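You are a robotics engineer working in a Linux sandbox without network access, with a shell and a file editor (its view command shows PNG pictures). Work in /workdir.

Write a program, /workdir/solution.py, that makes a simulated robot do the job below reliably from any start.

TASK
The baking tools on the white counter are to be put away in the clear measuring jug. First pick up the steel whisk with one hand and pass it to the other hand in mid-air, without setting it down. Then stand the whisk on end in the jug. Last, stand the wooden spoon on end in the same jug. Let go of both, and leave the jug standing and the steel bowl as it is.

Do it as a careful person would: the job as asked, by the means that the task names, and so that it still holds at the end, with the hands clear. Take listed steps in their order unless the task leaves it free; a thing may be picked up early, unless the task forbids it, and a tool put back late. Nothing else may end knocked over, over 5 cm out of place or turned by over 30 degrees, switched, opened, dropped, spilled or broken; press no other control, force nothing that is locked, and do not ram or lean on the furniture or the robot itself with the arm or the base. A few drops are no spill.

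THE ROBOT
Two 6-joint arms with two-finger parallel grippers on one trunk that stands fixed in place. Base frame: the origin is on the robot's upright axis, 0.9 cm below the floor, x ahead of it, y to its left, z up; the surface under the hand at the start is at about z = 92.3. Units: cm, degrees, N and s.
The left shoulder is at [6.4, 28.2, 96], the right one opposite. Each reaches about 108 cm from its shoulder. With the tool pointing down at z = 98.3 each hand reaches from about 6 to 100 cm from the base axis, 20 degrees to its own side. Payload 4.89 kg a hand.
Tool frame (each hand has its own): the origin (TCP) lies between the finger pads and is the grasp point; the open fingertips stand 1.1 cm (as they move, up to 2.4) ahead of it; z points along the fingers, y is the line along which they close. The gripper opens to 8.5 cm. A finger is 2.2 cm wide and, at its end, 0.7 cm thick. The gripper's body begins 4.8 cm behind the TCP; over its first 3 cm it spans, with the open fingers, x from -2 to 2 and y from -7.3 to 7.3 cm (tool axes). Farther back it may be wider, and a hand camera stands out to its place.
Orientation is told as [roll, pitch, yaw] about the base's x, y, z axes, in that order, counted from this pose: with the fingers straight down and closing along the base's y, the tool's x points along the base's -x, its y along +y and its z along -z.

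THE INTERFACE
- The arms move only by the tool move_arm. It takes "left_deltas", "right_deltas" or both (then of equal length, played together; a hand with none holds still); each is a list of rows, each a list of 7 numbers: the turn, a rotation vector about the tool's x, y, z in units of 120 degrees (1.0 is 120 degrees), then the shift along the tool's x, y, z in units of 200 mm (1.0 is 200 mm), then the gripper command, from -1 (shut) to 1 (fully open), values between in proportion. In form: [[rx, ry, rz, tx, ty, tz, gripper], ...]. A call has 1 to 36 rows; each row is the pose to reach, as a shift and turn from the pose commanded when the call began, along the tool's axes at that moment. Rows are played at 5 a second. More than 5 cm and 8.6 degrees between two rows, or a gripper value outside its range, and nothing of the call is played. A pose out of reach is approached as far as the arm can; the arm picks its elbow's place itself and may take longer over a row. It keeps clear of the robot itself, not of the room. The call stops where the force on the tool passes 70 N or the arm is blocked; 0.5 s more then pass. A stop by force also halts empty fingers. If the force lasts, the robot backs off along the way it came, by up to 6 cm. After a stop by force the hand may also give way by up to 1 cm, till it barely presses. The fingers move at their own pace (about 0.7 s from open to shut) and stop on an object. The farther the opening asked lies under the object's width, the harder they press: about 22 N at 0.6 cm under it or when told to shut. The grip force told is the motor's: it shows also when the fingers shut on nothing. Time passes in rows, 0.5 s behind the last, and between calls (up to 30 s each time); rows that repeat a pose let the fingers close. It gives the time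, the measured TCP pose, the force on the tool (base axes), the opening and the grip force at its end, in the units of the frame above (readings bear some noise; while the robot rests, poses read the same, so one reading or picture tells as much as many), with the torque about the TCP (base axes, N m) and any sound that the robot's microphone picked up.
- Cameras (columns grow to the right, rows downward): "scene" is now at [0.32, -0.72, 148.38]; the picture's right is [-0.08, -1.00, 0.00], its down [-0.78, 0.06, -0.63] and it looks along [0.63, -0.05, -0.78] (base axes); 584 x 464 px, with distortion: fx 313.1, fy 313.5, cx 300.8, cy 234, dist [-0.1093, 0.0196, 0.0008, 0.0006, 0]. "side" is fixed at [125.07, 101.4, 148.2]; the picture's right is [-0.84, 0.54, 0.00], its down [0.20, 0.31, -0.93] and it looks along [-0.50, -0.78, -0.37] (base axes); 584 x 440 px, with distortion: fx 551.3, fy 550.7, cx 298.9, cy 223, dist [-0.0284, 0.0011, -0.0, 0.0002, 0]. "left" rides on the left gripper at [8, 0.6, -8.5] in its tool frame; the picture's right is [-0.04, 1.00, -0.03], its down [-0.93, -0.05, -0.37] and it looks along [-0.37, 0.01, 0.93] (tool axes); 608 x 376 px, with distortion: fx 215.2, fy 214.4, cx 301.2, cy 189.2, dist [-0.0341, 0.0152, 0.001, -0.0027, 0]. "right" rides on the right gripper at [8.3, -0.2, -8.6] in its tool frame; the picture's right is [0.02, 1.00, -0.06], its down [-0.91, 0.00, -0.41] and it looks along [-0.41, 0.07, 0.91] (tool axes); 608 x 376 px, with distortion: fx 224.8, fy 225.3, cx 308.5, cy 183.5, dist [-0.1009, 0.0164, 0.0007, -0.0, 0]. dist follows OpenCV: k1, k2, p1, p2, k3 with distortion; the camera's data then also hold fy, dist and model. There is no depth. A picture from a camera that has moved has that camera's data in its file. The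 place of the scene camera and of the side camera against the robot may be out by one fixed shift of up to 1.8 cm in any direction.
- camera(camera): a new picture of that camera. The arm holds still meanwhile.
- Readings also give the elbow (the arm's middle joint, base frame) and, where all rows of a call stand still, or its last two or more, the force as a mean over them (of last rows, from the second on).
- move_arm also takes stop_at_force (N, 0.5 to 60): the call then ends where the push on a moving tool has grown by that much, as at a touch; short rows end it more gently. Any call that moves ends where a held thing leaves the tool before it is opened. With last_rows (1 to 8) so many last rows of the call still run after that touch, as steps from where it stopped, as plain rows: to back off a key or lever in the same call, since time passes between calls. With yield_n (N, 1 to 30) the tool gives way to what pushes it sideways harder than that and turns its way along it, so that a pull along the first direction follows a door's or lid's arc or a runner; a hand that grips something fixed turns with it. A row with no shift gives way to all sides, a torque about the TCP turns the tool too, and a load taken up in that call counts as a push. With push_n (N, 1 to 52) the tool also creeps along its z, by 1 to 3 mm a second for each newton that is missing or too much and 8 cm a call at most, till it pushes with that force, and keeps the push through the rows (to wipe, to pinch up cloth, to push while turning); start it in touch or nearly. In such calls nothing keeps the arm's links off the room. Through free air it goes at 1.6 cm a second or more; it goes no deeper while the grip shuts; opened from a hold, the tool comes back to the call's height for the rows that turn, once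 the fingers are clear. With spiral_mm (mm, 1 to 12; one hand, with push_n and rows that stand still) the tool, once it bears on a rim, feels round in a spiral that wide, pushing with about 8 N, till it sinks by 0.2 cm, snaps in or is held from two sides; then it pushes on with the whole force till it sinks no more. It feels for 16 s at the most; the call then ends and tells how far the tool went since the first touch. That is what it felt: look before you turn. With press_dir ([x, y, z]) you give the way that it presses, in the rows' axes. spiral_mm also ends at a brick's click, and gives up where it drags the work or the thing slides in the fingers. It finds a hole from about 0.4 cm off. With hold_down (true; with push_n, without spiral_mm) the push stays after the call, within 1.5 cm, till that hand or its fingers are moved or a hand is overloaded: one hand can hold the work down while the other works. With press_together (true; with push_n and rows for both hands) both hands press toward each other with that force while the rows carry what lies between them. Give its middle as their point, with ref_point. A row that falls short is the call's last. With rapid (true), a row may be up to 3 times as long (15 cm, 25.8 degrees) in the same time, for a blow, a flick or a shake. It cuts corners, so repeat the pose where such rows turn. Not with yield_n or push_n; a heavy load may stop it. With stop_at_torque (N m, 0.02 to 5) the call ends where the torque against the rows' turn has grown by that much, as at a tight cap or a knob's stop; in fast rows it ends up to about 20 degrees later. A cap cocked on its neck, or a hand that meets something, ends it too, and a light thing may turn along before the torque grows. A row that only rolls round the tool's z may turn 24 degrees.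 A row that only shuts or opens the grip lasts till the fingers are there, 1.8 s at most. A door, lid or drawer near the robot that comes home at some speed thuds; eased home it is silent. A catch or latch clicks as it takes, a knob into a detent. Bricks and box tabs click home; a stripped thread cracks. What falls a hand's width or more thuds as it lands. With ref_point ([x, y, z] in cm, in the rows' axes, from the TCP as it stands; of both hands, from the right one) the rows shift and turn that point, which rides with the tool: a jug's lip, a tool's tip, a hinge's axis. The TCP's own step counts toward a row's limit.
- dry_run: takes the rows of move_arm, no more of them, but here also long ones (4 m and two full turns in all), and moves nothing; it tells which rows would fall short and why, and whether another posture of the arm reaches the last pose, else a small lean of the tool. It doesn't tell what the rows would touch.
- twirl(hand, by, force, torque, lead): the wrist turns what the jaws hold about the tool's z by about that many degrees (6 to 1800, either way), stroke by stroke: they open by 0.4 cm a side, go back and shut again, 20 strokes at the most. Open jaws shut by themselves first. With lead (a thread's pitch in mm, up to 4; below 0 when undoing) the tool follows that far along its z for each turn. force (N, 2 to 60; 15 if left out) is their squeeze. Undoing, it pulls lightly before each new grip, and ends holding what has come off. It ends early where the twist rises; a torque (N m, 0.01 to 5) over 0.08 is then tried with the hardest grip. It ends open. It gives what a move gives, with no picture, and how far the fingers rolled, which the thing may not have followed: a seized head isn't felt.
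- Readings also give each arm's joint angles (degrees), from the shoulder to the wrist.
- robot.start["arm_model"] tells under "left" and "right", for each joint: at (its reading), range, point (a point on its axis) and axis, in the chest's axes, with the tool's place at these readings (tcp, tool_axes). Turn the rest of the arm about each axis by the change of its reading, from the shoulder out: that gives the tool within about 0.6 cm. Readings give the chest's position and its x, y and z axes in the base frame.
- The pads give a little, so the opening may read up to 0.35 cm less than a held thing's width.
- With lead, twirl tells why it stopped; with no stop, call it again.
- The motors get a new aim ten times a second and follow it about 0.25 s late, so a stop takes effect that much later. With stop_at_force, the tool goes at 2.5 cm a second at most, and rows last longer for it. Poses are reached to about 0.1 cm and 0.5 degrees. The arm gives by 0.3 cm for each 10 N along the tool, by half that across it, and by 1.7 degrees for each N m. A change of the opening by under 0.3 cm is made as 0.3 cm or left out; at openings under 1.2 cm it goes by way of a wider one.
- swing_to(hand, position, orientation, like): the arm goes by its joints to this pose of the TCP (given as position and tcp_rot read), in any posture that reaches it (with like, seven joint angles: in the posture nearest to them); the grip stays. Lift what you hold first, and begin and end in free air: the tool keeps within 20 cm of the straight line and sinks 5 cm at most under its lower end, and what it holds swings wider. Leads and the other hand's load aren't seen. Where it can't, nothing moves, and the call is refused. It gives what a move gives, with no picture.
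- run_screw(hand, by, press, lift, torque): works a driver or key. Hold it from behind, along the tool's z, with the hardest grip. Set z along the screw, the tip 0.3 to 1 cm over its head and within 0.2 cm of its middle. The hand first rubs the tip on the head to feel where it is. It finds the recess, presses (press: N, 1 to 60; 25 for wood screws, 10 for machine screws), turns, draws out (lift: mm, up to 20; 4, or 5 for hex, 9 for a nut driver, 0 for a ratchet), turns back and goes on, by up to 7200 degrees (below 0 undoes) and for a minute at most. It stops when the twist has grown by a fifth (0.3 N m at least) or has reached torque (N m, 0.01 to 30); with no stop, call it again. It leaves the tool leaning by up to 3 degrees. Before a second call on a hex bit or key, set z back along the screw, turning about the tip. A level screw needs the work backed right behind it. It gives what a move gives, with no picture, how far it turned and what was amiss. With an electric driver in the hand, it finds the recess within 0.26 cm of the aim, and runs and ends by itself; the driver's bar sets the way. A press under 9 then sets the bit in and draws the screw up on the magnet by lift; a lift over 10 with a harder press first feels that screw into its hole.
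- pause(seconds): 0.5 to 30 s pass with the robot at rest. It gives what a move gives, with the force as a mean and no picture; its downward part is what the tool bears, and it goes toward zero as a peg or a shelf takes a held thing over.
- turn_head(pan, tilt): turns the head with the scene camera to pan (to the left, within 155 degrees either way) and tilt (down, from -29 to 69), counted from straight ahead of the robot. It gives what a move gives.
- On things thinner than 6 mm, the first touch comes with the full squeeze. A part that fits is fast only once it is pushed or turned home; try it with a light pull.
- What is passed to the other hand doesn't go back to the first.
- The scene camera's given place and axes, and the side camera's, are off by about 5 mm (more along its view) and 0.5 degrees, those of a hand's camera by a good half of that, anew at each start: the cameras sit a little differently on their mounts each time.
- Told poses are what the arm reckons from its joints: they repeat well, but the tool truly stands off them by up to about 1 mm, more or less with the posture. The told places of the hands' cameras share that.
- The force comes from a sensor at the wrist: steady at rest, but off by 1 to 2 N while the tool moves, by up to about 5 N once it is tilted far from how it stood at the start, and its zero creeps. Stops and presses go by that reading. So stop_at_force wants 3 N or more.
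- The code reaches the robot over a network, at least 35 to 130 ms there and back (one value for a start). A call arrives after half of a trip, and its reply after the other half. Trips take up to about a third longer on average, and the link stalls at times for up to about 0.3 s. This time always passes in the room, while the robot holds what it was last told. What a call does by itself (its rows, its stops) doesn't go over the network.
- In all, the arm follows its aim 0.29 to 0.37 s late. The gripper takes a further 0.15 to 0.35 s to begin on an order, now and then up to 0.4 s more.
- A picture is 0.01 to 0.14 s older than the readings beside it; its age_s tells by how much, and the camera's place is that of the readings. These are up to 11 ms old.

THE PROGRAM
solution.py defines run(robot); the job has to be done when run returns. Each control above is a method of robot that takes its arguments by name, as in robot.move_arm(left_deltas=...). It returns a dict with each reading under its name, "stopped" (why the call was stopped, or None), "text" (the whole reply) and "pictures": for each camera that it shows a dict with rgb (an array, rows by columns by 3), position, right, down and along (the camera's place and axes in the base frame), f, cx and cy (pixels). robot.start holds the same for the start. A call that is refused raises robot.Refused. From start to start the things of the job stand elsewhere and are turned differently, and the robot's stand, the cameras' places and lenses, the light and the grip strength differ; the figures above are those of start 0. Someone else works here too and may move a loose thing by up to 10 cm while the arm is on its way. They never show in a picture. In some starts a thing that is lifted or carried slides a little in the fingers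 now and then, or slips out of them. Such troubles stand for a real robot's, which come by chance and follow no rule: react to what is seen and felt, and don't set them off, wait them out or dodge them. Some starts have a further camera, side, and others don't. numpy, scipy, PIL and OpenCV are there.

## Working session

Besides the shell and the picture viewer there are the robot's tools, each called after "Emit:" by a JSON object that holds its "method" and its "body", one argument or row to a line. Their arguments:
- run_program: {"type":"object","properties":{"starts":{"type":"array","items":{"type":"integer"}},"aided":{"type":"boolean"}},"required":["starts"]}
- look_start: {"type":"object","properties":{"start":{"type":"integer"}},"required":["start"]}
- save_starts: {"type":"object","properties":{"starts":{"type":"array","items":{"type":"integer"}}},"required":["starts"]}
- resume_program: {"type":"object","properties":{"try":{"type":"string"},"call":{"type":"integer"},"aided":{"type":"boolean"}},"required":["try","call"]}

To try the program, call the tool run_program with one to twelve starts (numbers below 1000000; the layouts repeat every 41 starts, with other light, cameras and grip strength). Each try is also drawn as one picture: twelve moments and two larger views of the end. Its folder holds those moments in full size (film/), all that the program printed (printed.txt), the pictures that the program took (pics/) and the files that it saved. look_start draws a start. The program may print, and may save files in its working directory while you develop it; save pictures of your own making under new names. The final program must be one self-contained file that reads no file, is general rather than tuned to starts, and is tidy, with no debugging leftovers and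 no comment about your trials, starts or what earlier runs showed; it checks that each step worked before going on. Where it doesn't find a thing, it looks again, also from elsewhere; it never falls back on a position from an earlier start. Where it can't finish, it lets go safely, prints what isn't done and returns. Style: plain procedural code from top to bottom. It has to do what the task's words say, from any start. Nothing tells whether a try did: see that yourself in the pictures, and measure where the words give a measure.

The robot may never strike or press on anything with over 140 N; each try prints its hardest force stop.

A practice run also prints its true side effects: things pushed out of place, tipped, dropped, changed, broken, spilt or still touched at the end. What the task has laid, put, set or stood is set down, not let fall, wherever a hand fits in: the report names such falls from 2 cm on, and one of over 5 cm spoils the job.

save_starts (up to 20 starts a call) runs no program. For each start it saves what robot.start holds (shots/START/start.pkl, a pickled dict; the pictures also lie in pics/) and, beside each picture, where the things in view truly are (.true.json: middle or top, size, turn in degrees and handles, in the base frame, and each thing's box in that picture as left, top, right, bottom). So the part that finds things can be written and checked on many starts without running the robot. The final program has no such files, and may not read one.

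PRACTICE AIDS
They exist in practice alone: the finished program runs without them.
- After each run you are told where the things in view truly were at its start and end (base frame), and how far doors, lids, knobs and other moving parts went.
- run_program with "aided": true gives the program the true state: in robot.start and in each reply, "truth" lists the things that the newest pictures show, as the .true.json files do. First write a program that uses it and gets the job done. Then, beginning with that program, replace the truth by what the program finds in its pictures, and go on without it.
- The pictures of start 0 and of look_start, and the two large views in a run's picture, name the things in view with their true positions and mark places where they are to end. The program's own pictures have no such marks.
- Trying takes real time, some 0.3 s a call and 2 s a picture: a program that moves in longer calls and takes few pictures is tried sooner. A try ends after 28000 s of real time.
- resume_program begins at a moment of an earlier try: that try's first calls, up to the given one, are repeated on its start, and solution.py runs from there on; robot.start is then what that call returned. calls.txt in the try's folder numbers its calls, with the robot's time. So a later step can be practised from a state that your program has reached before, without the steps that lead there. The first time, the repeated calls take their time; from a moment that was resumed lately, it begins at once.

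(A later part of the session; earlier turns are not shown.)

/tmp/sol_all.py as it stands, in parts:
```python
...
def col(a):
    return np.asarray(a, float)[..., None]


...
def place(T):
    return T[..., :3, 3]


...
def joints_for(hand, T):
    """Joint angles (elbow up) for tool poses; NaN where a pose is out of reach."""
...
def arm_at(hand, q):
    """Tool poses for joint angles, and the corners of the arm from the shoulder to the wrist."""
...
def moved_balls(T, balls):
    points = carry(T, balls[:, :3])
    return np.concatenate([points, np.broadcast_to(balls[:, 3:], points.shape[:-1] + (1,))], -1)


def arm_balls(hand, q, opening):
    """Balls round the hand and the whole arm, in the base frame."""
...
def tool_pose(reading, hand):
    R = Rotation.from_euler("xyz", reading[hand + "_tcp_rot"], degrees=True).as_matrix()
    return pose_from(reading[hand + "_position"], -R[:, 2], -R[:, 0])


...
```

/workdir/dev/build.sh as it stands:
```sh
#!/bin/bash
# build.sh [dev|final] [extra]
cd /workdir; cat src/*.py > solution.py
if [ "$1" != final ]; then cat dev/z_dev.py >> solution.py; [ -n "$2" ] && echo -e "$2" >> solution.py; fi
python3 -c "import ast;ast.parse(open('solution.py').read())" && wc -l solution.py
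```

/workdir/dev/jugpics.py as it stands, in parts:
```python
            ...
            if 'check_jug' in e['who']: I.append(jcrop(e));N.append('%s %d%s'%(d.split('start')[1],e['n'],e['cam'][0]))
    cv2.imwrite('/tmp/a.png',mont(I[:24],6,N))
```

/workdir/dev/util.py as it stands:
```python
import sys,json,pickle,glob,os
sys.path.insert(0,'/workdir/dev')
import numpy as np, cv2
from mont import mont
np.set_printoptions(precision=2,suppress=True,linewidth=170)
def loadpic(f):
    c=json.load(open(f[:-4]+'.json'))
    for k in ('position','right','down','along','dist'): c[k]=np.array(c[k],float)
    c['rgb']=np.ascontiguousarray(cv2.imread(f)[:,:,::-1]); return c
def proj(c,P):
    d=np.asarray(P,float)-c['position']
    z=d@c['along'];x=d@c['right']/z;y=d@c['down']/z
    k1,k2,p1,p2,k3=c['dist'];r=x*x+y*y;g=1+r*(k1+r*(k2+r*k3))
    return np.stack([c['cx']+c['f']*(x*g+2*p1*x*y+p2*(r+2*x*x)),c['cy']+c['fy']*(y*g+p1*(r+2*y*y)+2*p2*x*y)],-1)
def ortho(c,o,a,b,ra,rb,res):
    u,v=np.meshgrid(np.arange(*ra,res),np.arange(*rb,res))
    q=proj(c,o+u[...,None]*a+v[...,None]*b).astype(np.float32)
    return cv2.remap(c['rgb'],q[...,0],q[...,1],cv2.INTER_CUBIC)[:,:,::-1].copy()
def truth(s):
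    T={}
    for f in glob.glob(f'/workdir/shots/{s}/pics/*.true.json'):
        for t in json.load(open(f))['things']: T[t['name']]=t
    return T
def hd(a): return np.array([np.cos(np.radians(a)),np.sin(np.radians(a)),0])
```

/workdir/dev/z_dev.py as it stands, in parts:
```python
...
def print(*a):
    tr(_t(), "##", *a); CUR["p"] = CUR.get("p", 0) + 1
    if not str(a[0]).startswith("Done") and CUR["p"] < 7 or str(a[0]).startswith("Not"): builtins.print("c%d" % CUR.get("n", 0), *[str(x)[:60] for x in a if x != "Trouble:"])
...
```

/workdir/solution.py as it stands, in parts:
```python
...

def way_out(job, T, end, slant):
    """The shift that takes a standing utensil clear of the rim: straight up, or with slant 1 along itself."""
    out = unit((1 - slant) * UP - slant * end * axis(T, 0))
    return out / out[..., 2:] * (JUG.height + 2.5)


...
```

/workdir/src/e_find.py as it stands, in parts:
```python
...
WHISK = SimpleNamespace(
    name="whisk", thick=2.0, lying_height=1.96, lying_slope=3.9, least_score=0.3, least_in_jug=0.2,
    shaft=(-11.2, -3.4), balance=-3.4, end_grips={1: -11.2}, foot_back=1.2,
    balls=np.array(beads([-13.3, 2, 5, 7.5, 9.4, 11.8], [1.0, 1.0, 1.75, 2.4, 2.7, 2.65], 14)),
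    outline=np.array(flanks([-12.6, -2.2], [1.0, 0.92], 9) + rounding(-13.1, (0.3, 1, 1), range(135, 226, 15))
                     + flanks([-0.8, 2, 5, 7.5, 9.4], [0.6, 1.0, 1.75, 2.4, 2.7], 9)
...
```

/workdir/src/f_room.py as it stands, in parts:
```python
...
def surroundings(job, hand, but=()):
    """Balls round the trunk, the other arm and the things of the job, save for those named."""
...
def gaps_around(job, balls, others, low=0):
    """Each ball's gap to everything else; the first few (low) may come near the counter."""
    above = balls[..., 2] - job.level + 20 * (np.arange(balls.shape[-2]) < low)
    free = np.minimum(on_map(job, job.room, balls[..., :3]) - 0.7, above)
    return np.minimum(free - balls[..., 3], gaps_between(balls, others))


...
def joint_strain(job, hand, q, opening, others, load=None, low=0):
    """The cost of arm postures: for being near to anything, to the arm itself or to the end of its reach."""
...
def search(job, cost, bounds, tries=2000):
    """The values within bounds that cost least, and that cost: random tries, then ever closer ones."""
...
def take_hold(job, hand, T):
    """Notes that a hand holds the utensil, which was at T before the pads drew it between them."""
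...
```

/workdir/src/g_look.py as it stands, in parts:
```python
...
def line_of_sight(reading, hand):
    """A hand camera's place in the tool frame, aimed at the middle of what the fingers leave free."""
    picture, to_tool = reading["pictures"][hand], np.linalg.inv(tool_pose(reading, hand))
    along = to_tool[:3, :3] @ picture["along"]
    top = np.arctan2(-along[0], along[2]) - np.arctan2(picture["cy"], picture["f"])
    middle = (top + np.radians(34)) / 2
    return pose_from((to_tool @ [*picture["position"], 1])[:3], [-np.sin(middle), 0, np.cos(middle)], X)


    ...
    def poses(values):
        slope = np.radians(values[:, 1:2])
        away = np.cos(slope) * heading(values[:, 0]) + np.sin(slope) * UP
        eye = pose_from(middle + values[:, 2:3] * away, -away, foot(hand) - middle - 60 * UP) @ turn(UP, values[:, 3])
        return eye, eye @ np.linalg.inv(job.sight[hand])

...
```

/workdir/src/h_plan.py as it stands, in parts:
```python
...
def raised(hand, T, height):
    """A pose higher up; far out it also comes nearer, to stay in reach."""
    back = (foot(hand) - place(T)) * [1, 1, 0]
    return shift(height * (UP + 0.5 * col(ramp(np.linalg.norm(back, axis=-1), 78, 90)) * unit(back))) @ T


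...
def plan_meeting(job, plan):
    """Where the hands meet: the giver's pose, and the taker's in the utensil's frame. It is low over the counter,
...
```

View /workdir/runs/015_start213/film.png

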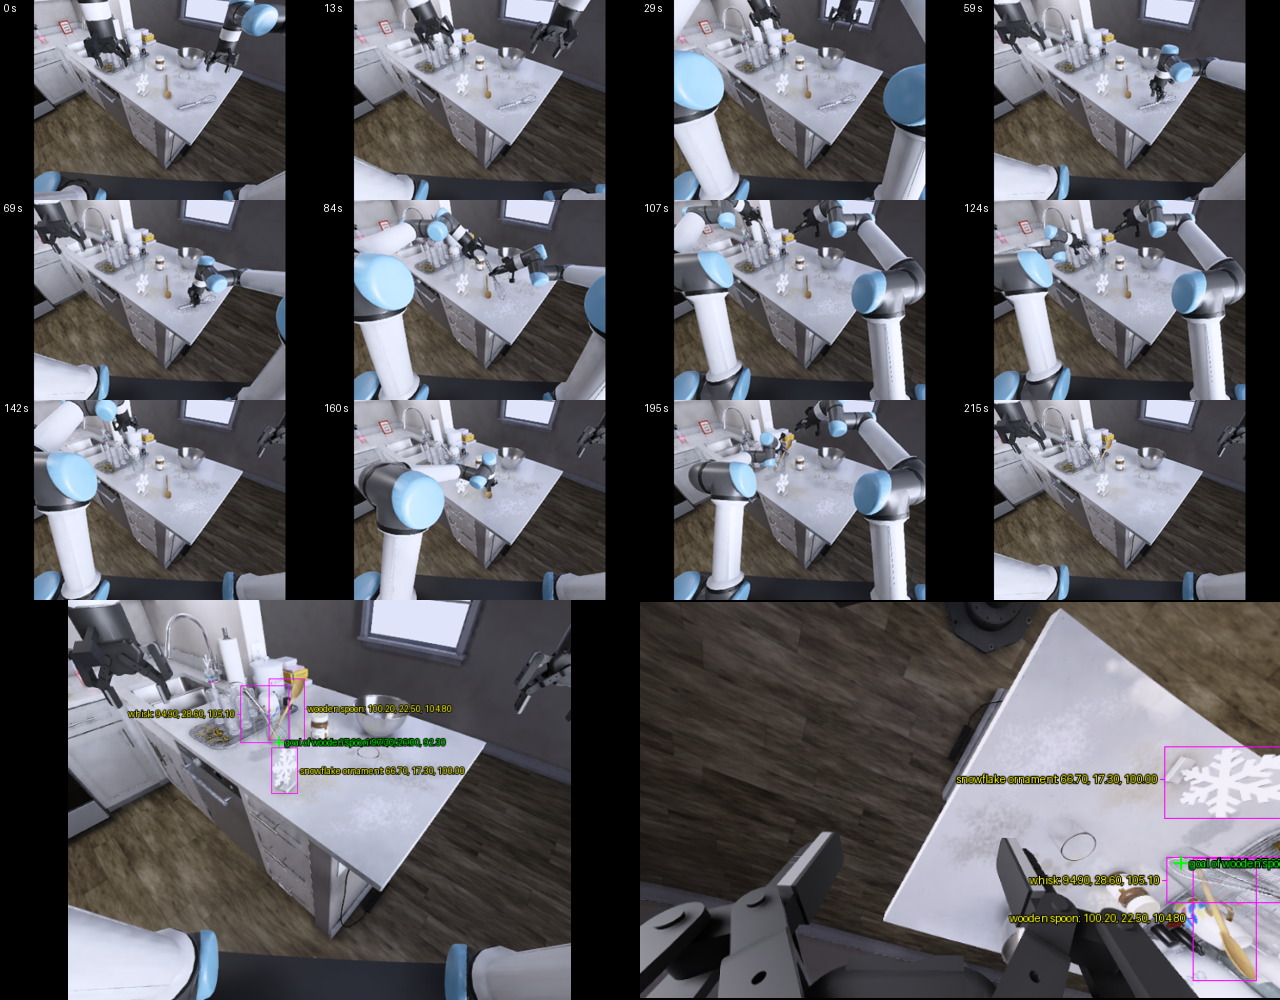

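```bash
cd /workdir && cat > dev/endpics.py <<'E'
import sys, glob, json, cv2, numpy as np
# endpics.py RUN x,y,z ... : close-ups of the jug in each try's last two pictures
tiles = []
for d, p in zip(sorted(glob.glob('/workdir/runs/%s_*' % sys.argv[1])), sys.argv[2:]):
    p = np.array(p.split(','), float) + [0, 0, 13]
    pair = []
    for f in sorted(glob.glob(d + '/pics/*.png'))[-2:]:
        c = json.load(open(f[:-3] + 'json')); im = cv2.imread(f)
        q = np.array([c['right'], c['down'], c['along']]) @ (p - c['position'])
        u, v = c['f'] * q[0] / q[2] + c['cx'], c['f'] * q[1] / q[2] + c['cy']
        r = c['f'] * 20 / q[2]
        M = np.array([[140 / r, 0, 140 - u * 140 / r], [0, 140 / r, 140 - v * 140 / r]])
        t = cv2.warpAffine(im, M, (280, 280), flags=cv2.INTER_CUBIC)
        pair.append(cv2.putText(t, d.split('start')[1], (4, 18), 0, 0.6, (0, 0, 255), 2))
    tiles.append(np.vstack(pair))
while len(tiles) % 5: tiles.append(0 * tiles[0])
cv2.imwrite('/tmp/a.png', np.vstack([np.hstack(tiles[i:i + 5]) for i in range(0, len(tiles), 5)]))
E
python3 dev/endpics.py 015 90.2,23.9,92.7 103.5,7.8,92.7 96,18.8,91.9 98,28,92.8 73.4,13.2,91 82,24.2,92.7 83.6,22.4,92.7 77.9,16.2,91.4 97.3,26,92.3 90.5,14.3,92.6
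```

```text
(no output)
```

View /tmp/a.png

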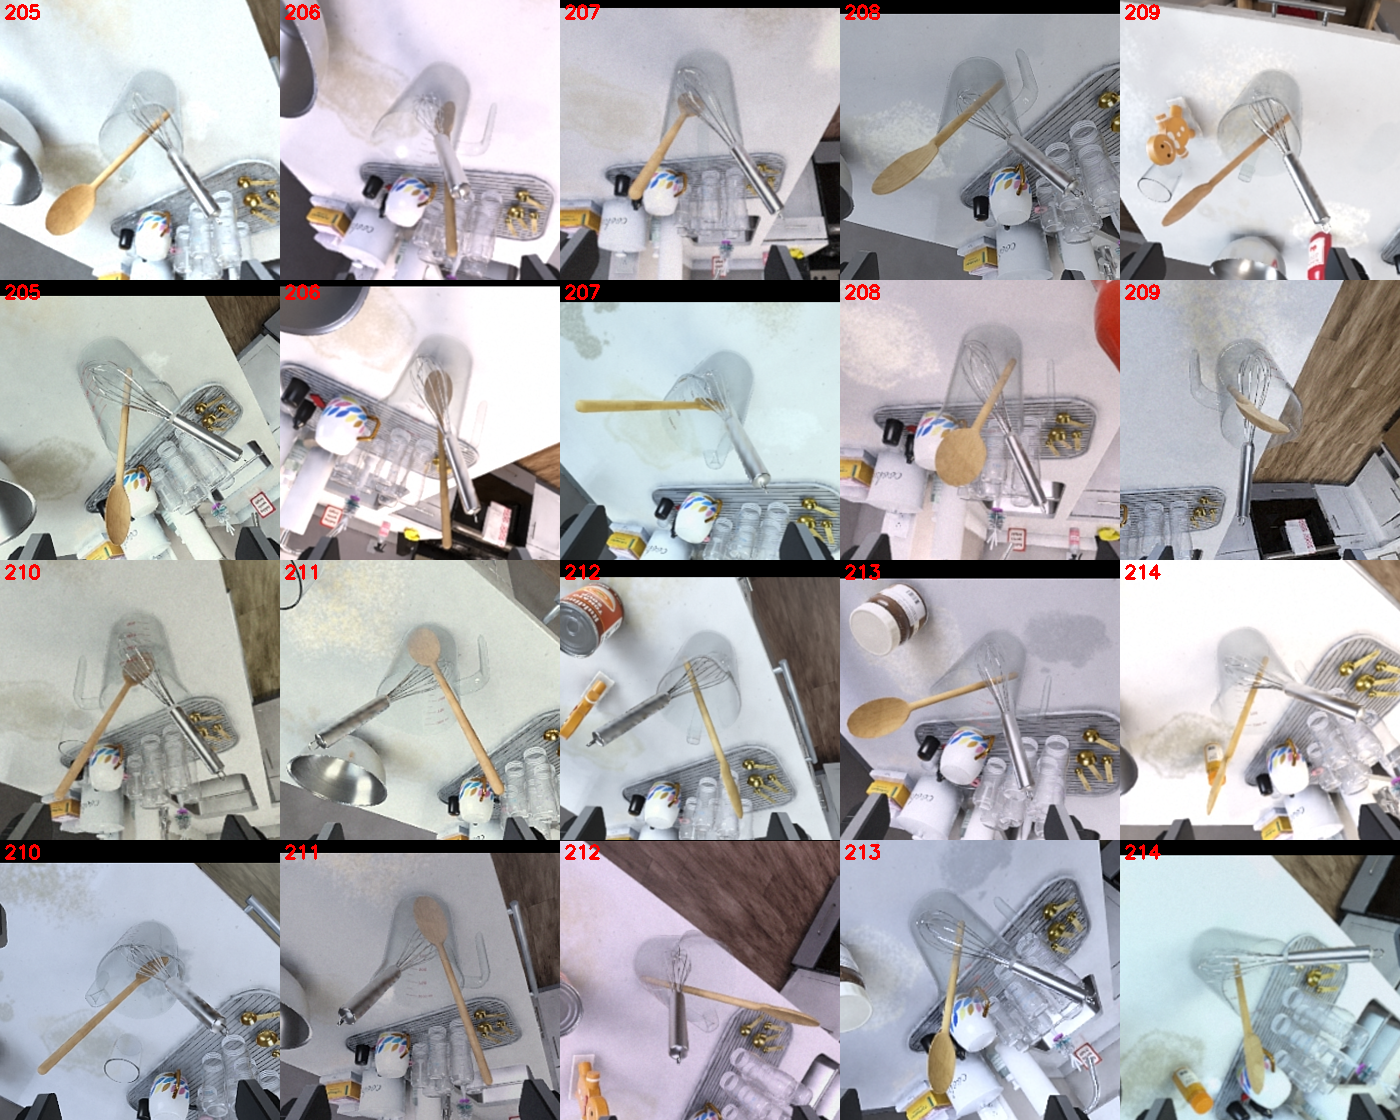

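```bash
cd /workdir && cp solution.py dev/final_v1.py && sed -i 's/way_out(job, /way_out(/' src/*.py && bash dev/build.sh dev
```

```text
1499 solution.py
```

Emit:
{"method": "run_program", "body": {
  "starts": [215,216,217,218,219,220,221,222,223,224],
  "aided": true
}}

```text
start 215: the program ran to its end; ended at 410 s after 195 calls; force stops 0; side effects: none; picture: runs/016_start215/film.png
truly, at the start (base frame, cm): whisk middle [50.1, -12.8, 93.9], turned -137.0 degrees; jug top [86.2, 6.4, 91.7], turned 36.0 degrees; wooden spoon middle [72.4, -20.4, 92.0], turned 31.0 degrees; tomato ketchup bottle flip lid middle [75.3, -43.6, 111.3], turned to -0.0 degrees (shut 0.0, open 150.0); tomato ketchup bottle middle [75.3, -43.6, 101.0], turned 176.0 degrees
truly, at the end (base frame, cm): whisk middle [86.8, 9.3, 104.4], turned -93.0 degrees; jug top [86.2, 6.4, 91.7], turned 36.0 degrees; wooden spoon middle [81.7, 3.7, 104.3], turned -119.0 degrees; tomato ketchup bottle flip lid middle [75.3, -43.6, 111.3], turned to -0.0 degrees (shut 0.0, open 150.0); tomato ketchup bottle middle [75.3, -43.6, 101.0], turned 176.0 degrees
truly, parts that move: tomato ketchup bottle flip lid turns from 0 (shut) to 150 (open) degrees: -0 at the start, -0 to -0 on the way, -0 at the end; top peninsula drawer slides from 0 (shut) to 380 (open) mm: 0 at the start, 0 to 0 on the way, 0 at the end
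c54 the other hand missed the whisk
c64 the other hand missed the whisk
c74 the other hand missed the whisk
c149 the spoon slipped out of the fingers

start 216: the program ran to its end; ended at 254 s after 125 calls; force stops 0; side effects: none; picture: runs/016_start216/film.png
truly, at the start (base frame, cm): whisk middle [53.5, -21.9, 94.4], turned 97.0 degrees; jug top [98.3, 17.5, 92.2], turned 42.0 degrees; wooden spoon middle [76.7, 0.1, 92.6], turned 151.0 degrees; tomato ketchup bottle flip lid middle [70.0, -18.9, 111.8], turned to -0.0 degrees (shut 0.0, open 150.0); tomato ketchup bottle middle [70.0, -19.0, 101.5], turned -169.0 degrees; can of kidney beans middle [72.1, -40.5, 97.3], turned 65.0 degrees
truly, at the end (base frame, cm): whisk middle [97.4, 20.4, 104.9], turned -56.0 degrees; jug top [98.3, 17.5, 92.2], turned 41.0 degrees; wooden spoon middle [93.6, 16.1, 105.3], turned -128.0 degrees; tomato ketchup bottle flip lid middle [70.0, -18.9, 111.8], turned to -0.0 degrees (shut 0.0, open 150.0); can of kidney beans middle [72.1, -40.5, 97.3], turned 65.0 degrees; tomato ketchup bottle middle [70.0, -19.0, 101.5], turned -169.0 degrees
truly, parts that move: tomato ketchup bottle flip lid turns from 0 (shut) to 150 (open) degrees: -0 at the start, -0 to -0 on the way, -0 at the end; top peninsula drawer slides from 0 (shut) to 380 (open) mm: 56.5 at the start, 56.5 to 56.5 on the way, 56.5 at the end; middle peninsula drawer slides from 0 (shut) to 380 (open) mm: 0 at the start, 0 to 0 on the way, 0 at the end
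c39 the whisk is not where it was

start 217: the program ran to its end; ended at 236 s after 115 calls; force stops 0; side effects: none; picture: runs/016_start217/film.png
truly, at the start (base frame, cm): whisk middle [74.2, 6.2, 94.4], turned -16.0 degrees; jug top [90.0, 29.2, 92.1], turned 7.0 degrees; wooden spoon middle [85.6, -10.4, 92.5], turned 36.0 degrees; dish soap middle [82.0, -29.7, 103.0], turned 61.0 degrees; measuring jug middle [91.5, 29.4, 99.0], turned 7.0 degrees
truly, at the end (base frame, cm): whisk middle [89.7, 32.1, 104.9], turned -89.0 degrees; jug top [90.0, 29.2, 92.1], turned 7.0 degrees; wooden spoon middle [93.8, 26.5, 105.3], turned -69.0 degrees
truly, parts that move: top peninsula drawer slides from 0 (shut) to 380 (open) mm: 40.9 at the start, 40.9 to 40.9 on the way, 40.9 at the end; middle peninsula drawer slides from 0 (shut) to 380 (open) mm: 47.4 at the start, 47.4 to 47.4 on the way, 47.4 at the end

start 218: the program ran to its end; ended at 337 s after 162 calls; force stops 0; side effects: none; picture: runs/016_start218/film.png
truly, at the start (base frame, cm): whisk middle [53.3, -2.8, 94.5], turned 38.0 degrees; jug top [82.9, 13.2, 92.2], turned 136.0 degrees; wooden spoon middle [79.0, -12.3, 92.6], turned -129.0 degrees; measuring jug middle [81.8, 14.3, 99.1], turned 136.0 degrees
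truly, at the end (base frame, cm): whisk middle [81.5, 9.3, 104.7], turned 80.0 degrees; jug top [82.3, 12.6, 92.2], turned 136.0 degrees; wooden spoon middle [77.8, 13.9, 105.7], turned 123.0 degrees
truly, parts that move: top peninsula drawer slides from 0 (shut) to 380 (open) mm: 0 at the start, 0 to 0 on the way, 0 at the end; middle peninsula drawer slides from 0 (shut) to 380 (open) mm: 0 at the start, 0 to 0 on the way, 0 at the end
c87 the spoon slipped out of the fingers
c116 the spoon slipped out of the fingers

start 219: the program ran to its end; ended at 311 s after 153 calls; force stops 0; side effects: none; picture: runs/016_start219/film.png
truly, at the start (base frame, cm): whisk middle [54.2, -27.5, 93.3], turned 135.0 degrees; jug top [94.0, 9.7, 91.1], turned -16.0 degrees; wooden spoon middle [61.6, -23.1, 91.5], turned 133.0 degrees
truly, at the end (base frame, cm): whisk middle [91.3, 7.5, 103.4], turned 39.0 degrees; jug top [94.0, 9.7, 91.1], turned -16.0 degrees; wooden spoon middle [92.2, 13.9, 104.4], turned 77.0 degrees
truly, parts that move: top peninsula drawer slides from 0 (shut) to 380 (open) mm: 0 at the start, 0 to 0 on the way, 0 at the end
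c87 the spoon slipped out of the fingers
c106 the spoon slipped out of the fingers

start 220: the program ran to its end; ended at 236 s after 115 calls; force stops 0; side effects: none; picture: runs/016_start220/film.png
truly, at the start (base frame, cm): whisk middle [64.5, 4.0, 93.7], turned -145.0 degrees; jug top [96.2, 8.3, 91.4], turned -68.0 degrees; wooden spoon middle [81.8, -15.3, 91.8], turned -143.0 degrees; gingerbread ornament middle [59.2, -32.7, 98.5], turned 139.0 degrees
truly, at the end (base frame, cm): whisk middle [94.2, 12.1, 103.0], turned -57.0 degrees; jug top [96.3, 8.1, 91.4], turned -68.0 degrees; wooden spoon middle [95.9, 3.6, 104.6], turned -59.0 degrees; gingerbread ornament middle [59.2, -32.7, 98.5], turned 139.0 degrees
truly, parts that move: top peninsula drawer slides from 0 (shut) to 380 (open) mm: 0 at the start, 0 to 0 on the way, 0 at the end
c39 the whisk is not where it was

start 221: the program ran to its end; ended at 315 s after 149 calls; force stops 0; side effects: none; picture: runs/016_start221/film.png
truly, at the start (base frame, cm): whisk middle [91.5, -23.7, 93.1], turned 40.0 degrees; jug top [79.9, 26.2, 90.9], turned 90.0 degrees; wooden spoon middle [96.4, 4.2, 91.2], turned -127.0 degrees; pasta box middle [70.8, 9.3, 100.0], turned 86.0 degrees; measuring jug middle [79.9, 27.6, 97.7], turned 90.0 degrees; can of soup middle [72.7, -7.4, 96.0], turned -131.0 degrees
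truly, at the end (base frame, cm): whisk middle [80.5, 29.9, 103.1], turned -107.0 degrees; jug top [79.9, 26.1, 90.9], turned 90.0 degrees; wooden spoon middle [82.0, 22.1, 104.0], turned 89.0 degrees
truly, parts that move: top peninsula drawer slides from 0 (shut) to 380 (open) mm: 0 at the start, 0 to 0 on the way, 0 at the end
c39 the whisk is not where it was
c57 there is no free way for the arm
c57 there is no free way for the arm
c57 there is no free way for the arm

start 222: the program ran to its end; ended at 229 s after 114 calls; force stops 0; side effects: none; picture: runs/016_start222/film.png
truly, at the start (base frame, cm): whisk middle [55.4, -0.5, 95.0], turned -145.0 degrees; jug top [92.6, 5.7, 92.8], turned 17.0 degrees; wooden spoon middle [73.4, -19.4, 93.1], turned 41.0 degrees
truly, at the end (base frame, cm): whisk middle [90.2, 8.1, 105.4], turned -62.0 degrees; jug top [92.6, 5.7, 92.8], turned 17.0 degrees; wooden spoon middle [94.5, 1.7, 105.9], turned 87.0 degrees; cereal box middle [78.2, -49.8, 106.9], turned 46.0 degrees
truly, parts that move: top peninsula drawer slides from 0 (shut) to 380 (open) mm: 0 at the start, 0 to 0 on the way, 0 at the end
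c39 the whisk is not where it was

start 223: the program ran to its end; ended at 209 s after 110 calls; force stops 0; side effects: none; picture: runs/016_start223/film.png
truly, at the start (base frame, cm): whisk middle [62.7, -13.7, 93.5], turned -100.0 degrees; jug top [87.3, 18.8, 91.3], turned -49.0 degrees; wooden spoon middle [88.3, -27.5, 91.6], turned -147.0 degrees
truly, at the end (base frame, cm): whisk middle [89.1, 21.5, 103.9], turned -108.0 degrees; jug top [87.5, 18.6, 91.3], turned -47.0 degrees; wooden spoon middle [84.1, 15.6, 104.3], turned -104.0 degrees
truly, parts that move: top peninsula drawer slides from 0 (shut) to 380 (open) mm: 0 at the start, 0 to 0 on the way, 0 at the end; dishwasher start button slides from 0 (shut) to 2 (open) mm: -0 at the start, -0 to -0 on the way, -0 at the end; dishwasher program dial turns from 0 (shut) to 240 (open) degrees: 0 at the start, 0 to 0 on the way, 0 at the end

start 224: the program ran to its end; ended at 229 s after 115 calls; force stops 0; side effects: none; picture: runs/016_start224/film.png
truly, at the start (base frame, cm): whisk middle [47.0, -15.5, 93.7], turned -170.0 degrees; jug top [92.6, 12.2, 91.5], turned -176.0 degrees; wooden spoon middle [87.9, -21.0, 91.9], turned -179.0 degrees; tumbler middle [77.7, -34.1, 95.7], turned -139.0 degrees
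truly, at the end (base frame, cm): whisk middle [92.2, 15.0, 104.2], turned -83.0 degrees; jug top [92.6, 12.2, 91.5], turned -175.0 degrees; wooden spoon middle [95.2, 8.1, 104.9], turned -96.0 degrees
truly, parts that move: top peninsula drawer slides from 0 (shut) to 380 (open) mm: 0 at the start, 0 to 0 on the way, 0 at the end
```

```bash
cd /workdir && awk '/c45 /{f=1} f' runs/016_start215/trace.txt | head -48 | cut -c1-170
```

```text
[71 c45 cpu17] r grip_lying/set_grip 5 [52.5 -10.2 93.9] F [-0.6 0.3 0.6] w 8.52 1.99 
[73 c47 cpu17] r put_away/glide 7 [52.5 -10.2 101.8] F [-0.8 0.5 -1.1] w 8.52 1.99 
 search plan_meeting [65.5 -6. 12.8 -125.6 28.5 -42.6 0.7] 2.13
[77 c48 cpu18] r pass_over/travel 13 [66.2 -12.6 106.1] F [-2. -0.2 -0.4] w 8.52 2.08 
[80 c49 cpu18] l pass_over/travel 15 [70.8 -1.3 116.3] F [0.9 1.6 -0.7] w 6.04 2.08 
[80 c51 cpu18] hold before whisk at [64.1 -14.5 104.2] dir [-0.6 -0.6 -0.5] errH [-9.4 -0.1 1.6] errC [-9.4 -0. 0.7]
 fit whisk [-0.5 0.9 1.4 -1.6] 0.33
 fit whisk [-1.1 1.1 2. 8.8] 0.35
[80 c51 cpu18] hold after None whisk at [64.1 -13.6 103.9] dir [-0.6 -0.7 -0.5] errH [-9.8 -0.1 0.8] errC [-9.9 -0. 0.1]
[83 c52 cpu18] l pass_over/glide 4 [70.8 -2.1 113.4] F [0.9 1.2 -0.4] w 6.04 2.08 
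[86 c53 cpu18] l pass_over/glide 6 [70.8 -6.2 109.] F [0.6 1.6 -0.3] w 6.04 2.08 
[89 c54 cpu18] l pass_over/set_grip 5 [70.8 -6.2 109.] F [0.8 1.7 -0.5] w 0.0 2.08 
[89 c54 cpu18] ## Trouble: the other hand missed the whisk
[91 c55 cpu18] l free_hands/set_grip 5 [70.8 -6.2 109.] F [0.9 1.5 -0.5] w 3.0 2.08 
[94 c56 cpu18] l back_off/glide 7 [70.7 -0. 115.6] F [0.9 1.1 -0.6] w 3.0 2.08 
 search plan_meeting [65. -6.4 12.9 -127.1 23.4 -41.9 0.3] 1.49
[98 c57 cpu18] l park/travel 15 [47. 36. 131.] F [-0.3 0.1 0.] w 3.0 2.08 
[99 c58 cpu18] r pass_over/travel 4 [66. -13.9 106.2] F [-2.2 -0.1 -1.3] w 3.0 2.08 
[103 c59 cpu18] l pass_over/travel 15 [71.5 -1.1 114.9] F [1.3 1.8 -0.8] w 6.0 2.08 
[103 c61 cpu18] hold before whisk at [63.7 -14.9 104.1] dir [-0.6 -0.7 -0.4] errH [-9.9 0. 0.7] errC [-9.9 0. 0.1]
 fit whisk [0.4 0.6 4.3 0.] 0.37
 fit whisk [-0.1 0.5 4.8 14.7] 0.39
[103 c61 cpu19] hold after None whisk at [63.2 -15. 103.6] dir [-0.6 -0.7 -0.3] errH [-9.2 0. 0.5] errC [-9.3 0. 0.4]
[105 c62 cpu19] l pass_over/glide 5 [70.4 -2.6 111.5] F [1.7 2.4 -0.7] w 6.0 2.08 
[108 c63 cpu19] l pass_over/glide 6 [70.1 -7.1 107.5] F [1.6 2.1 -0.5] w 6.0 2.08 
[111 c64 cpu19] l pass_over/set_grip 5 [70.1 -7.1 107.5] F [1.5 2.4 -0.6] w 0.0 2.08 
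[111 c64 cpu19] ## Trouble: the other hand missed the whisk
[113 c65 cpu19] l free_hands/set_grip 5 [70.1 -7.1 107.5] F [1.5 2.4 -0.5] w 3.0 2.08 
[115 c66 cpu19] l back_off/glide 7 [70.4 -0.3 113.4] F [1.2 1.9 -0.9] w 3.0 2.08 
 search plan_meeting [65.4 -6.3 12.3 -122.1 21.6 -42.6 0.6] 1.57
[119 c67 cpu19] l park/travel 15 [47.2 35.9 131.2] F [0.1 -0.5 0.1] w 3.0 2.08 
[120 c68 cpu19] r pass_over/travel 3 [66.7 -13.7 106.2] F [-2.2 0.6 -2.4] w 3.0 2.08 
[124 c69 cpu19] l pass_over/travel 15 [70.8 -0.2 113.8] F [1.1 2.3 -0.5] w 6.0 2.08 
[124 c71 cpu19] hold before whisk at [64. -14.9 103.7] dir [-0.6 -0.7 -0.4] errH [-9.2 -0. 0.5] errC [-9.3 -0. 0.4]
 fit whisk [0. 0.6 1.1 0.1] 0.40
 fit whisk [-1.3 0.6 1. -3.5] 0.42
[124 c71 cpu19] hold after None whisk at [63.7 -14.6 103.3] dir [-0.6 -0.7 -0.4] errH [-9.1 -0. -0.] errC [-9.3 -0. 0.]
[126 c72 cpu20] l pass_over/glide 4 [70.4 -1.9 111.2] F [1.6 2.2 -0.6] w 6.0 2.08 
[130 c73 cpu20] l pass_over/glide 6 [70.4 -6.5 107.2] F [1.3 2.2 -0.8] w 6.0 2.08 
[132 c74 cpu20] l pass_over/set_grip 5 [70.4 -6.5 107.2] F [1.1 2.3 -0.6] w 0.0 2.08 
[132 c74 cpu20] ## Trouble: the other hand missed the whisk
[135 c75 cpu20] l free_hands/set_grip 5 [70.4 -6.5 107.2] F [1.2 2.3 -0.6] w 3.0 2.08 
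[137 c76 cpu20] l back_off/glide 7 [70.4 0.3 113.3] F [1.1 1.7 -1.] w 3.0 2.08 
[140 c77 cpu20] l park/travel 15 [47.2 36. 131.2] F [0.3 -0.1 0.3] w 3.0 2.08 
 search lay_down [66.3 -14.4 -126.8 -6.1] 2.24
[144 c78 cpu20] r lay_down/travel 11 [68.7 -11.8 101.6] F [-1.7 -1.2 -0.9] w 3.0 2.08 
[149 c79 cpu20] r lay_down/glide 23 [68.6 -11.8 94.3] F [-1.9 -0.6 0.1] w 3.0 2.08 row 22 : 
[151 c80 cpu20] r let_go/set_grip 5 [68.7 -11.8 94.3] F [-1.5 -0.2 -0.5] w 3.0 2.92 
```

```bash
cd /workdir && awk '/c39 /{f=1} f' runs/016_start221/trace.txt | grep -v "grip_lying/glide\|set_grip\|look_from" | head -40 | cut -c1-170
```

```text
[56 c39 cpu15] confirm False -0.02 -0.01 -0.01 -0.00 -0.01 whisk at [91.6 -23.8 92.6] dir [0.8 0.6 0.1] errH [-5.2 8.2 0.5] errC [-5.2 8.2 0.4]
[56 c39 cpu15] ## Trouble: the whisk is not where it was
[62 c40 cpu15] r park/travel 21 [47.4 -39.7 131.] F [-0.2 0.5 0.] w 8.51 5.04 
[62 c40 cpu15] SEEK whisk
 find whisk 2 0.40 whisk at [100. -28.6 92.6] dir [0.8 0.6 0.1] errH [-1.9 -0.4 0.3] errC [-1.9 -1. 0.1]
[67 c44 cpu17] seek whisk at [100. -28.6 92.6] dir [0.8 0.6 0.1] errH [-1.9 -0.4 0.3] errC [-1.9 -1. 0.1]
[67 c44 cpu18] plan whisk right end 1 slant 41 [-3.4 15.1 -3.6 0.9] cost 2.5
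[73 c45 cpu18] r grip_lying/travel 13 [87.9 -33. 114.4] F [-0.5 0.6 -1.7] w 8.51 8.51 
[76 c46 cpu18] r grip_lying/travel 12 [91. -31.5 105.4] F [-0.7 0.2 -1.8] w 8.51 8.51 
[76 c47 cpu18] confirm True 0.75 0.67 0.77 0.21 0.31 whisk at [100.9 -27.2 92.6] dir [0.8 0.6 0.1] errH [-0.3 0.2 0.2] errC [-0.3 -0.4 0.]
[79 c49 cpu18] confirm True 0.88 0.84 0.84 0.41 0.33 whisk at [100.7 -27.6 92.6] dir [0.8 0.6 0.1] errH [-0.7 -0.1 0.2] errC [-0.7 -0.7 0.1]
[94 c57 cpu18] r put_away/glide 7 [93.8 -30.2 101.3] F [-0.2 0.2 -2.5] w 8.51 2.03 
 search plan_meeting [58.1 -7.5 18.2 -150. 68.4 -12.1 0.3] 2.80
[94 c57 cpu19] ## Trouble: there is no free way for the arm
 search plan_meeting [57.6 -7.8 18. -150. 68.5 -14.7 0.5] 2.80
[94 c57 cpu19] ## Trouble: there is no free way for the arm
 search plan_meeting [57.6 -8.2 18. -150. 69.5 -12.7 0.5] 2.81
[94 c57 cpu19] ## Trouble: there is no free way for the arm
 search lay_down [92.8 -18.4 47. 5.1] 2.00
[97 c58 cpu20] r lay_down/travel 6 [90.3 -21.1 99.2] F [-0.7 0.2 -1.1] w 8.51 2.03 
[102 c59 cpu20] r lay_down/glide 23 [90.3 -21.1 93.3] F [0. 0.2 -0.5] w 8.51 2.03 row 18 : 
[109 c62 cpu20] r back_off/glide 12 [89. -22.9 102.] F [-1.1 0.8 -0.7] w 8.51 5.04 
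[114 c63 cpu20] r park/travel 20 [47.6 -39.7 131.3] F [0.2 0.4 0.] w 8.51 5.04 
[114 c63 cpu20] SEEK whisk
 find whisk 2 0.55 whisk at [91.9 -19.2 92.5] dir [0.7 0.7 0.1] errH [-1.9 -0.3 0.2] errC [-1.8 -0.9 -0.]
[120 c67 cpu21] seek whisk at [91.9 -19.2 92.5] dir [0.7 0.7 0.1] errH [-1.9 -0.3 0.2] errC [-1.8 -0.9 -0.]
[120 c67 cpu22] plan whisk right end 1 slant 41 [-3.4 2.9 -0.7 0.5] cost 1.9
[125 c68 cpu22] r grip_lying/travel 13 [85.5 -25.8 113.6] F [-0.6 0.1 -0.7] w 8.51 8.51 
[128 c69 cpu22] r grip_lying/travel 12 [85.7 -22.7 105.1] F [-0.3 0.3 0.4] w 8.51 8.51 
[128 c70 cpu22] confirm True 0.78 0.72 0.77 0.37 0.31 whisk at [92.3 -18.5 92.5] dir [0.7 0.7 0.1] errH [-1.1 -0.1 0.1] errC [-1.1 -0.8 -0.1]
[131 c72 cpu22] confirm True 0.78 0.52 0.76 0.49 0.34 whisk at [92.7 -18.2 92.5] dir [0.7 0.7 0.1] errH [-0.6 -0.2 0.1] errC [-0.6 -0.8 -0.1]
[146 c80 cpu22] r put_away/glide 7 [87.5 -21.4 101.] F [-0.7 0.7 -0.7] w 8.51 2.03 
 search plan_meeting [57.6 -7.3 17.6 -150. 64. -20.8 0.8] 2.64
[151 c81 cpu23] r pass_over/travel 18 [81.5 -23.6 114.4] F [-1.2 -0.6 -5.] w 8.51 2.0 
[155 c82 cpu23] r pass_over/travel 17 [58.3 -8.3 111.6] F [-1.5 -0.2 -4.8] w 8.51 2.0 
[158 c83 cpu23] l pass_over/travel 14 [59.9 -0.7 125.3] F [-0.6 0. 0.9] w 6.05 2.0 
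[158 c85 cpu23] hold before whisk at [57.4 -8.5 108.2] dir [-0.4 -0.2 -0.9] errH [-0.5 0.1 0.] errC [-0.6 -0.6 -0.]
 fit whisk [0.4 -0.3 1.1 3.2] 0.56
 fit whisk [0.6 -0.4 1.3 16.6] 0.57
[158 c85 cpu24] hold after None whisk at [57. -8.9 108.] dir [-0.4 -0.2 -0.9] errH [-0.1 0.1 0.3] errC [-0.1 -0.6 0.4]
```

```bash
cd /workdir && grep "confirm" runs/016_start215/trace.txt | head -3 | cut -c1-170; grep -H "hold before" runs/01[0-6]*/trace.txt | python3 -c "
import sys,re
n=0
for l in sys.stdin:
    m=re.search(r'runs/(\S+)/trace.txt:\[\d+ (c\d+).*before (\w+).*dir \[([^]]*)\] errH \[([^]]*)\] errC \[([^]]*)\]',l)
    if not m: continue
    n+=1
    e=[float(x) for x in (m[5]+' '+m[6]).split()]
    if max(map(abs,e))>1.6: print(m[1],m[2],m[3],'dir',m[4],'|',m[5],'|',m[6])
print(n)"; cat dev/fake.py
```

```text
[56 c37 cpu17] confirm True 0.67 0.65 0.62 0.29 0.32 whisk at [50.3 -12.3 93.8] dir [-0.7 -0.7 0.1] errH [-0.5 -0.1 0.5] errC [-0.5 -0.2 -0.1]
[58 c39 cpu17] confirm True 0.68 0.52 0.64 0.38 0.37 whisk at [50. -12.5 93.8] dir [-0.7 -0.7 0.1] errH [-0.1 -0.1 0.5] errC [-0.1 -0.2 -0.1]
[170 c89 cpu23] confirm True 0.61 0.58 0.57 0.34 0.38 whisk at [60.9 -21.5 93.3] dir [-0.6 -0.8 0.1] errH [-0.3 -0. 0.1] errC [-0.3 -0.2 -0.6]
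011_start21 c111 spoon dir 0.3 0.2 -0.9 | 6.1 1.2 -5.8 | 7.3 1.9 -9.4
013_start150 c62 whisk dir 0.2 -0.3 -0.9 | -1.6 -0. -0. | -1.7 -0.1 -0.8
016_start215 c51 whisk dir -0.6 -0.6 -0.5 | -9.4 -0.1 1.6 | -9.4 -0. 0.7
016_start215 c61 whisk dir -0.6 -0.7 -0.4 | -9.9 0. 0.7 | -9.9 0. 0.1
016_start215 c71 whisk dir -0.6 -0.7 -0.4 | -9.2 -0. 0.5 | -9.3 -0. 0.4
209
import sys,time,traceback,io,contextlib;sys.path.insert(0,'/workdir/dev')
from load import *
from multiprocessing import Pool
class Fake:
    class Refused(Exception): pass
    def __init__(s,D): s.start=D['start'];s.r=dict(D['start']);s.D=D;s.rows=0;s.calls=0;s.worst=(99,'')
    def move_arm(s,left_deltas=None,right_deltas=None,**o):
        h='left' if left_deltas else 'right';R=np.array(left_deltas or right_deltas);r=dict(s.r);T0=tool_pose(r,h);last=T0;r['stopped']=None;j=s.job
        assert len(R)<=36 and np.isfinite(R).all()
        who=[f.name+':%d'%f.lineno for f in traceback.extract_stack() if f.name not in ('w','play','move_arm')][-3:]
        for row in R:
            T=T0@shift(row[3:6]*20)@turn(row[:3],np.linalg.norm(row[:3])*120);d=np.linalg.inv(last)@T
            assert np.linalg.norm(place(d))<5 and np.degrees(Rotation.from_matrix(d[:3,:3]).magnitude())<8.6,'row too long'
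            q=joints_for(h,T)
            if np.isnan(q).any(): print('UNREACH',who);break
            last=T;s.rows+=1
            r[h+'_position']=place(T).tolist();r[h+'_tcp_rot']=Rotation.from_matrix(T[:3,:3]@np.diag([-1,1,-1])).as_euler('xyz',degrees=True).tolist();r[h+'_joint angles']=np.insert(q,2,0).tolist()
            if j.top is not None and j.utensil:
                g=gaps_around(j,arm_balls(h,q,r[h+'_grip_width']),surroundings(j,h,but=(j.utensil.name,)),4)
                if g.min()<s.worst[0]: s.worst=(round(g.min().item(),1),int(g.argmin()),h,arm_balls(h,q,r[h+'_grip_width'])[g.argmin()].round(0).tolist(),who[-3:])
            if 0<o.get('stop_at_force',0)<8 and (fingertip_height(T,r[h+'_grip_width'])<s.D['level'] or j.holder==h and (lambda b:(b[:,2]-b[:,3]).min())(moved_balls(T@j.hold,j.utensil.balls))<s.D['level']+0.4): r['stopped']='touch';break
        w=(R[-1,6]+1)*4.25;r[h+'_grip_width']=w if w>0.1 else j.utensil.thick-0.1
        s.r=r;s.calls+=1;return r
def sim(a):
    n,seed=a;D=pickle.load(open('/workdir/data/jobs/%d.pkl'%n,'rb'));g=code();rob=Fake(D);out=io.StringIO();t=time.process_time()
    room=ndimage.distance_transform_edt(np.arange(64)>=col(D['heights_']))
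    if seed:
        rs=np.random.default_rng(seed*100+n)
        for th in THINGS:
            for _ in range(50):
                T=shift(heading(rs.uniform(0,360))*rs.uniform(4,10))@D['poses'][th.name];b=moved_balls(T,th.balls);J=SimpleNamespace(level=D['level'])
                if (on_map(J,room,b[:,:3])-b[:,3]).min()>2 and on_map(J,D['inland'],place(T)[None])[0]>5 and all(gaps_between(b,moved_balls(D['poses'][o.name],o.balls)).min()>2 for o in THINGS if o is not th): D['poses'][th.name]=T;break
    def chart(job,views): job.level=D['level'];job.top=D['top'];job.inland=D['inland'];job.poses=dict(D['poses']);job.room=room;job.lost=set()
    def wrap(name,fmt):
        f=g[name]
        def w(*a,**k):
            rob.job=a[0];r=f(*a,**k)
            if fmt: print(fmt(r,*a),end=' ')
            return r
        g[name]=w
    g.update(best_views=lambda *a:[],chart=chart,look=lambda *a:None,confirm=lambda *a:True,check_hold=lambda *a:True,seen_in_jug=lambda *a:True)
    wrap('play',None);wrap('plan_for',lambda p,j,th:'\n   %s %s e%d sl%s %s c%.1f'%(th.name[0],p.hand[0],p.end,p.slant and round(p.slant),p.picking.round(0),p.cost))
    wrap('search',lambda r,*a:(lambda w:'%s%s c%.1f'%(w[5],r[0].round(0 if w=='plan_meeting' else 1).tolist(),r[1]) if w in('plan_meeting','plan_slide','lay_down','stand_in_jug','aim_at_jug') else '')(traceback.extract_stack()[-3].name))
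    def att(job,step):
        try: step(job)
        except RuntimeError as e: print('Trouble:',e,[f.name for f in traceback.extract_tb(e.__traceback__) if f.name!='w'][1:-1])
    g['attempt']=att
    if os.environ.get('HOOK'): exec(open(os.environ['HOOK']).read(),dict(globals(),g=g,D=D,rob=rob))
    with contextlib.redirect_stdout(out):
        try: g['run'](rob)
        except Exception as e: print('\nFAIL',traceback.format_exc()[-600:] if not isinstance(e,RuntimeError) else (e,[f.name for f in traceback.extract_tb(e.__traceback__)][2:]))
    import re
    return '%d/%d rows %d calls %d cpu %.0f worst %s'%(n,seed,rob.rows,rob.calls,time.process_time()-t,rob.worst)+re.sub(r'\.0\b|,','',re.sub(' +',' ',out.getvalue()))
if __name__=='__main__':
    seed=int(sys.argv[1]);N=[int(x) for x in sys.argv[2:]] or sorted(int(os.path.basename(f)[:-4]) for f in glob.glob('/workdir/data/jobs/*'))
    with Pool(2) as p:
        for o in p.imap(sim,[(n,seed) for n in N]): print(o,flush=True)
```

```bash
cd /workdir && cat dev/load.py | head -30 && cat > /tmp/t221.py <<'E'
import sys;sys.path.insert(0,'/workdir/dev')
from load import *
np.set_printoptions(precision=1,suppress=True,linewidth=200)
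d='/workdir/runs/016_start221/'
L=pickle.load(open(d+'dev.pkl','rb'));D=pickle.load(open(d+'job.pkl','rb'))
e=[x for x in L if x['n']==56][0]
job=SimpleNamespace(**D);job.room=ndimage.distance_transform_edt(np.arange(64)>=col(D['heights_']))
job.reading=dict(e['reading']);job.poses=e['job']['poses'];job.level=e['job']['level'];job.utensil=WHISK;job.lost=set()
take_hold(job,'right',job.poses['whisk']);job.opening={'left':8.5,'right':0}
T=raised('right',tool_pose(job.reading,'right'),8);q=joints_for('right',T)
job.reading['right_position']=place(T).tolist();job.reading['right_joint angles']=np.insert(q,2,0).tolist()
job.plan=SimpleNamespace(end=1,slant=41.)
pickle.dump(job,open('/tmp/j221.pkl','wb'))
giving,taking=plan_meeting(job,job.plan);end=joints_for('right',giving);print(q,end)
others=surroundings(job,'right')
Q=q+col(np.linspace(0,1,21))*(end-q);load=moved_balls(arm_at('right',Q)[0]@job.hold,WHISK.balls)
print(joint_strain(job,'right',Q,2,others,load))
b=np.concatenate([load,arm_balls('right',Q,2)],-2);g=gaps_around(job,b,others)
for i in range(0,21,2): print(i,place(arm_at('right',Q[i])[0]),g[i].argmin(),'%.1f'%g[i].min(),b[i,g[i].argmin()])
E
OMP_NUM_THREADS=1 python3 /tmp/t221.py
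```

```text
from util import *
def code():
    g={'__name__':'sol'}
    src=''.join(open(f).read() for f in sorted(glob.glob('/workdir/src/*.py')))
    open('/tmp/sol_all.py','w').write(src)
    exec(compile(src,'/tmp/sol_all.py','exec'),g); return g
G=code(); globals().update({k:v for k,v in G.items() if not k.startswith('__')})
def surveys():
    return sorted([d for d in glob.glob('/workdir/runs/*') if os.path.exists(d+'/log.pkl')],key=lambda d:int(d.split('start')[1]))
def survey_views(d):
    L=pickle.load(open(d+'/log.pkl','rb'))
    V=[make_view(c,r['pictures'][c],st) for tag,c,r,st in L[1:]]
    T=truth(int(d.split('start')[1])%41)
    for _,_,r,_ in L:
        t=r['truth']
        for x in (t if isinstance(t,list) else t['things']): T[x['name']]=x
    return V,T,L
def show(v): return np.clip(np.exp(v.colour)*200,0,255).astype(np.uint8)[:,:,::-1].copy()
def draw(im,v,th,T,c=(0,0,255),k=1):
    for p in project(v,outline(th,T,v.eye)[1]):
        if abs(p).max()<3000: cv2.circle(im,tuple(np.round((p+.5)*k-.5).astype(int)),1,c,-1)
def crop(v,th,T,others=(),n=300,pad=1.25):
    p=project(v,outline(th,T,v.eye)[1]);p=p[np.abs(p).max(1)<3000];p=np.clip(p,0,v.valid.shape[::-1]);c=(p.max(0)+p.min(0))/2;r=max(20,np.ptp(p,axis=0).max()/2*pad);k=n/2/r
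    im=cv2.warpAffine(show(v),np.array([[k,0,n/2-k*c[0]],[0,k,n/2-k*c[1]]]),(n,n),flags=cv2.INTER_CUBIC)
    for U,colr in others:
        for q in project(v,outline(th,U,v.eye)[1]):
            if abs(q).max()<3000: cv2.circle(im,tuple(np.round((q-c)*k+n/2).astype(int)),1,colr,-1)
    return im
[ -2.9  49.6  42.3 105.8  83.3 141.3] [  6.8   1.5 122.4 175.4  54.4 -19.1]
[107.5   1.4   0.2   0.    0.    0.    0.    0.1   0.5   1.3 102.7 103.5 103.6   3.1   2.3   1.1   0.5   0.2   0.1   0.1   0.1]
0 [ 93.8 -30.3 101.3] 13 -2.5 [106.2 -21.2 101.4   2.6]
2 [ 92.3 -27.5 103. ] 13 4.3 [101.5 -15.2 103.9   2.6]
4 [ 90.4 -24.8 104.6] 31 7.6 [ 17.2 -28.8 109.    6. ]
6 [ 87.9 -22.2 106.1] 31 7.6 [ 15.8 -28.6 109.9   6. ]
8 [ 84.9 -19.7 107.4] 13 2.9 [ 81.4  -4.7 106.6   2.6]
10 [ 81.5 -17.3 108.7] 13 -0.2 [ 74.4  -4.  105.7   2.6]
12 [ 77.5 -15.1 109.8] 13 -0.1 [ 68.1  -4.3 104.1   2.6]
14 [ 73.2 -13.  110.7] 11 0.5 [ 65.6  -7.3 104.1   2.5]
16 [ 68.4 -11.2 111.4] 10 3.4 [ 62.6  -8.5 104.2   2. ]
18 [ 63.2  -9.5 111.9] 13 5.2 [55.8 -8.9 98.4  2.6]
20 [ 57.6  -8.2 112.2] 13 4.2 [ 53.8 -10.3  97.4   2.6]
```

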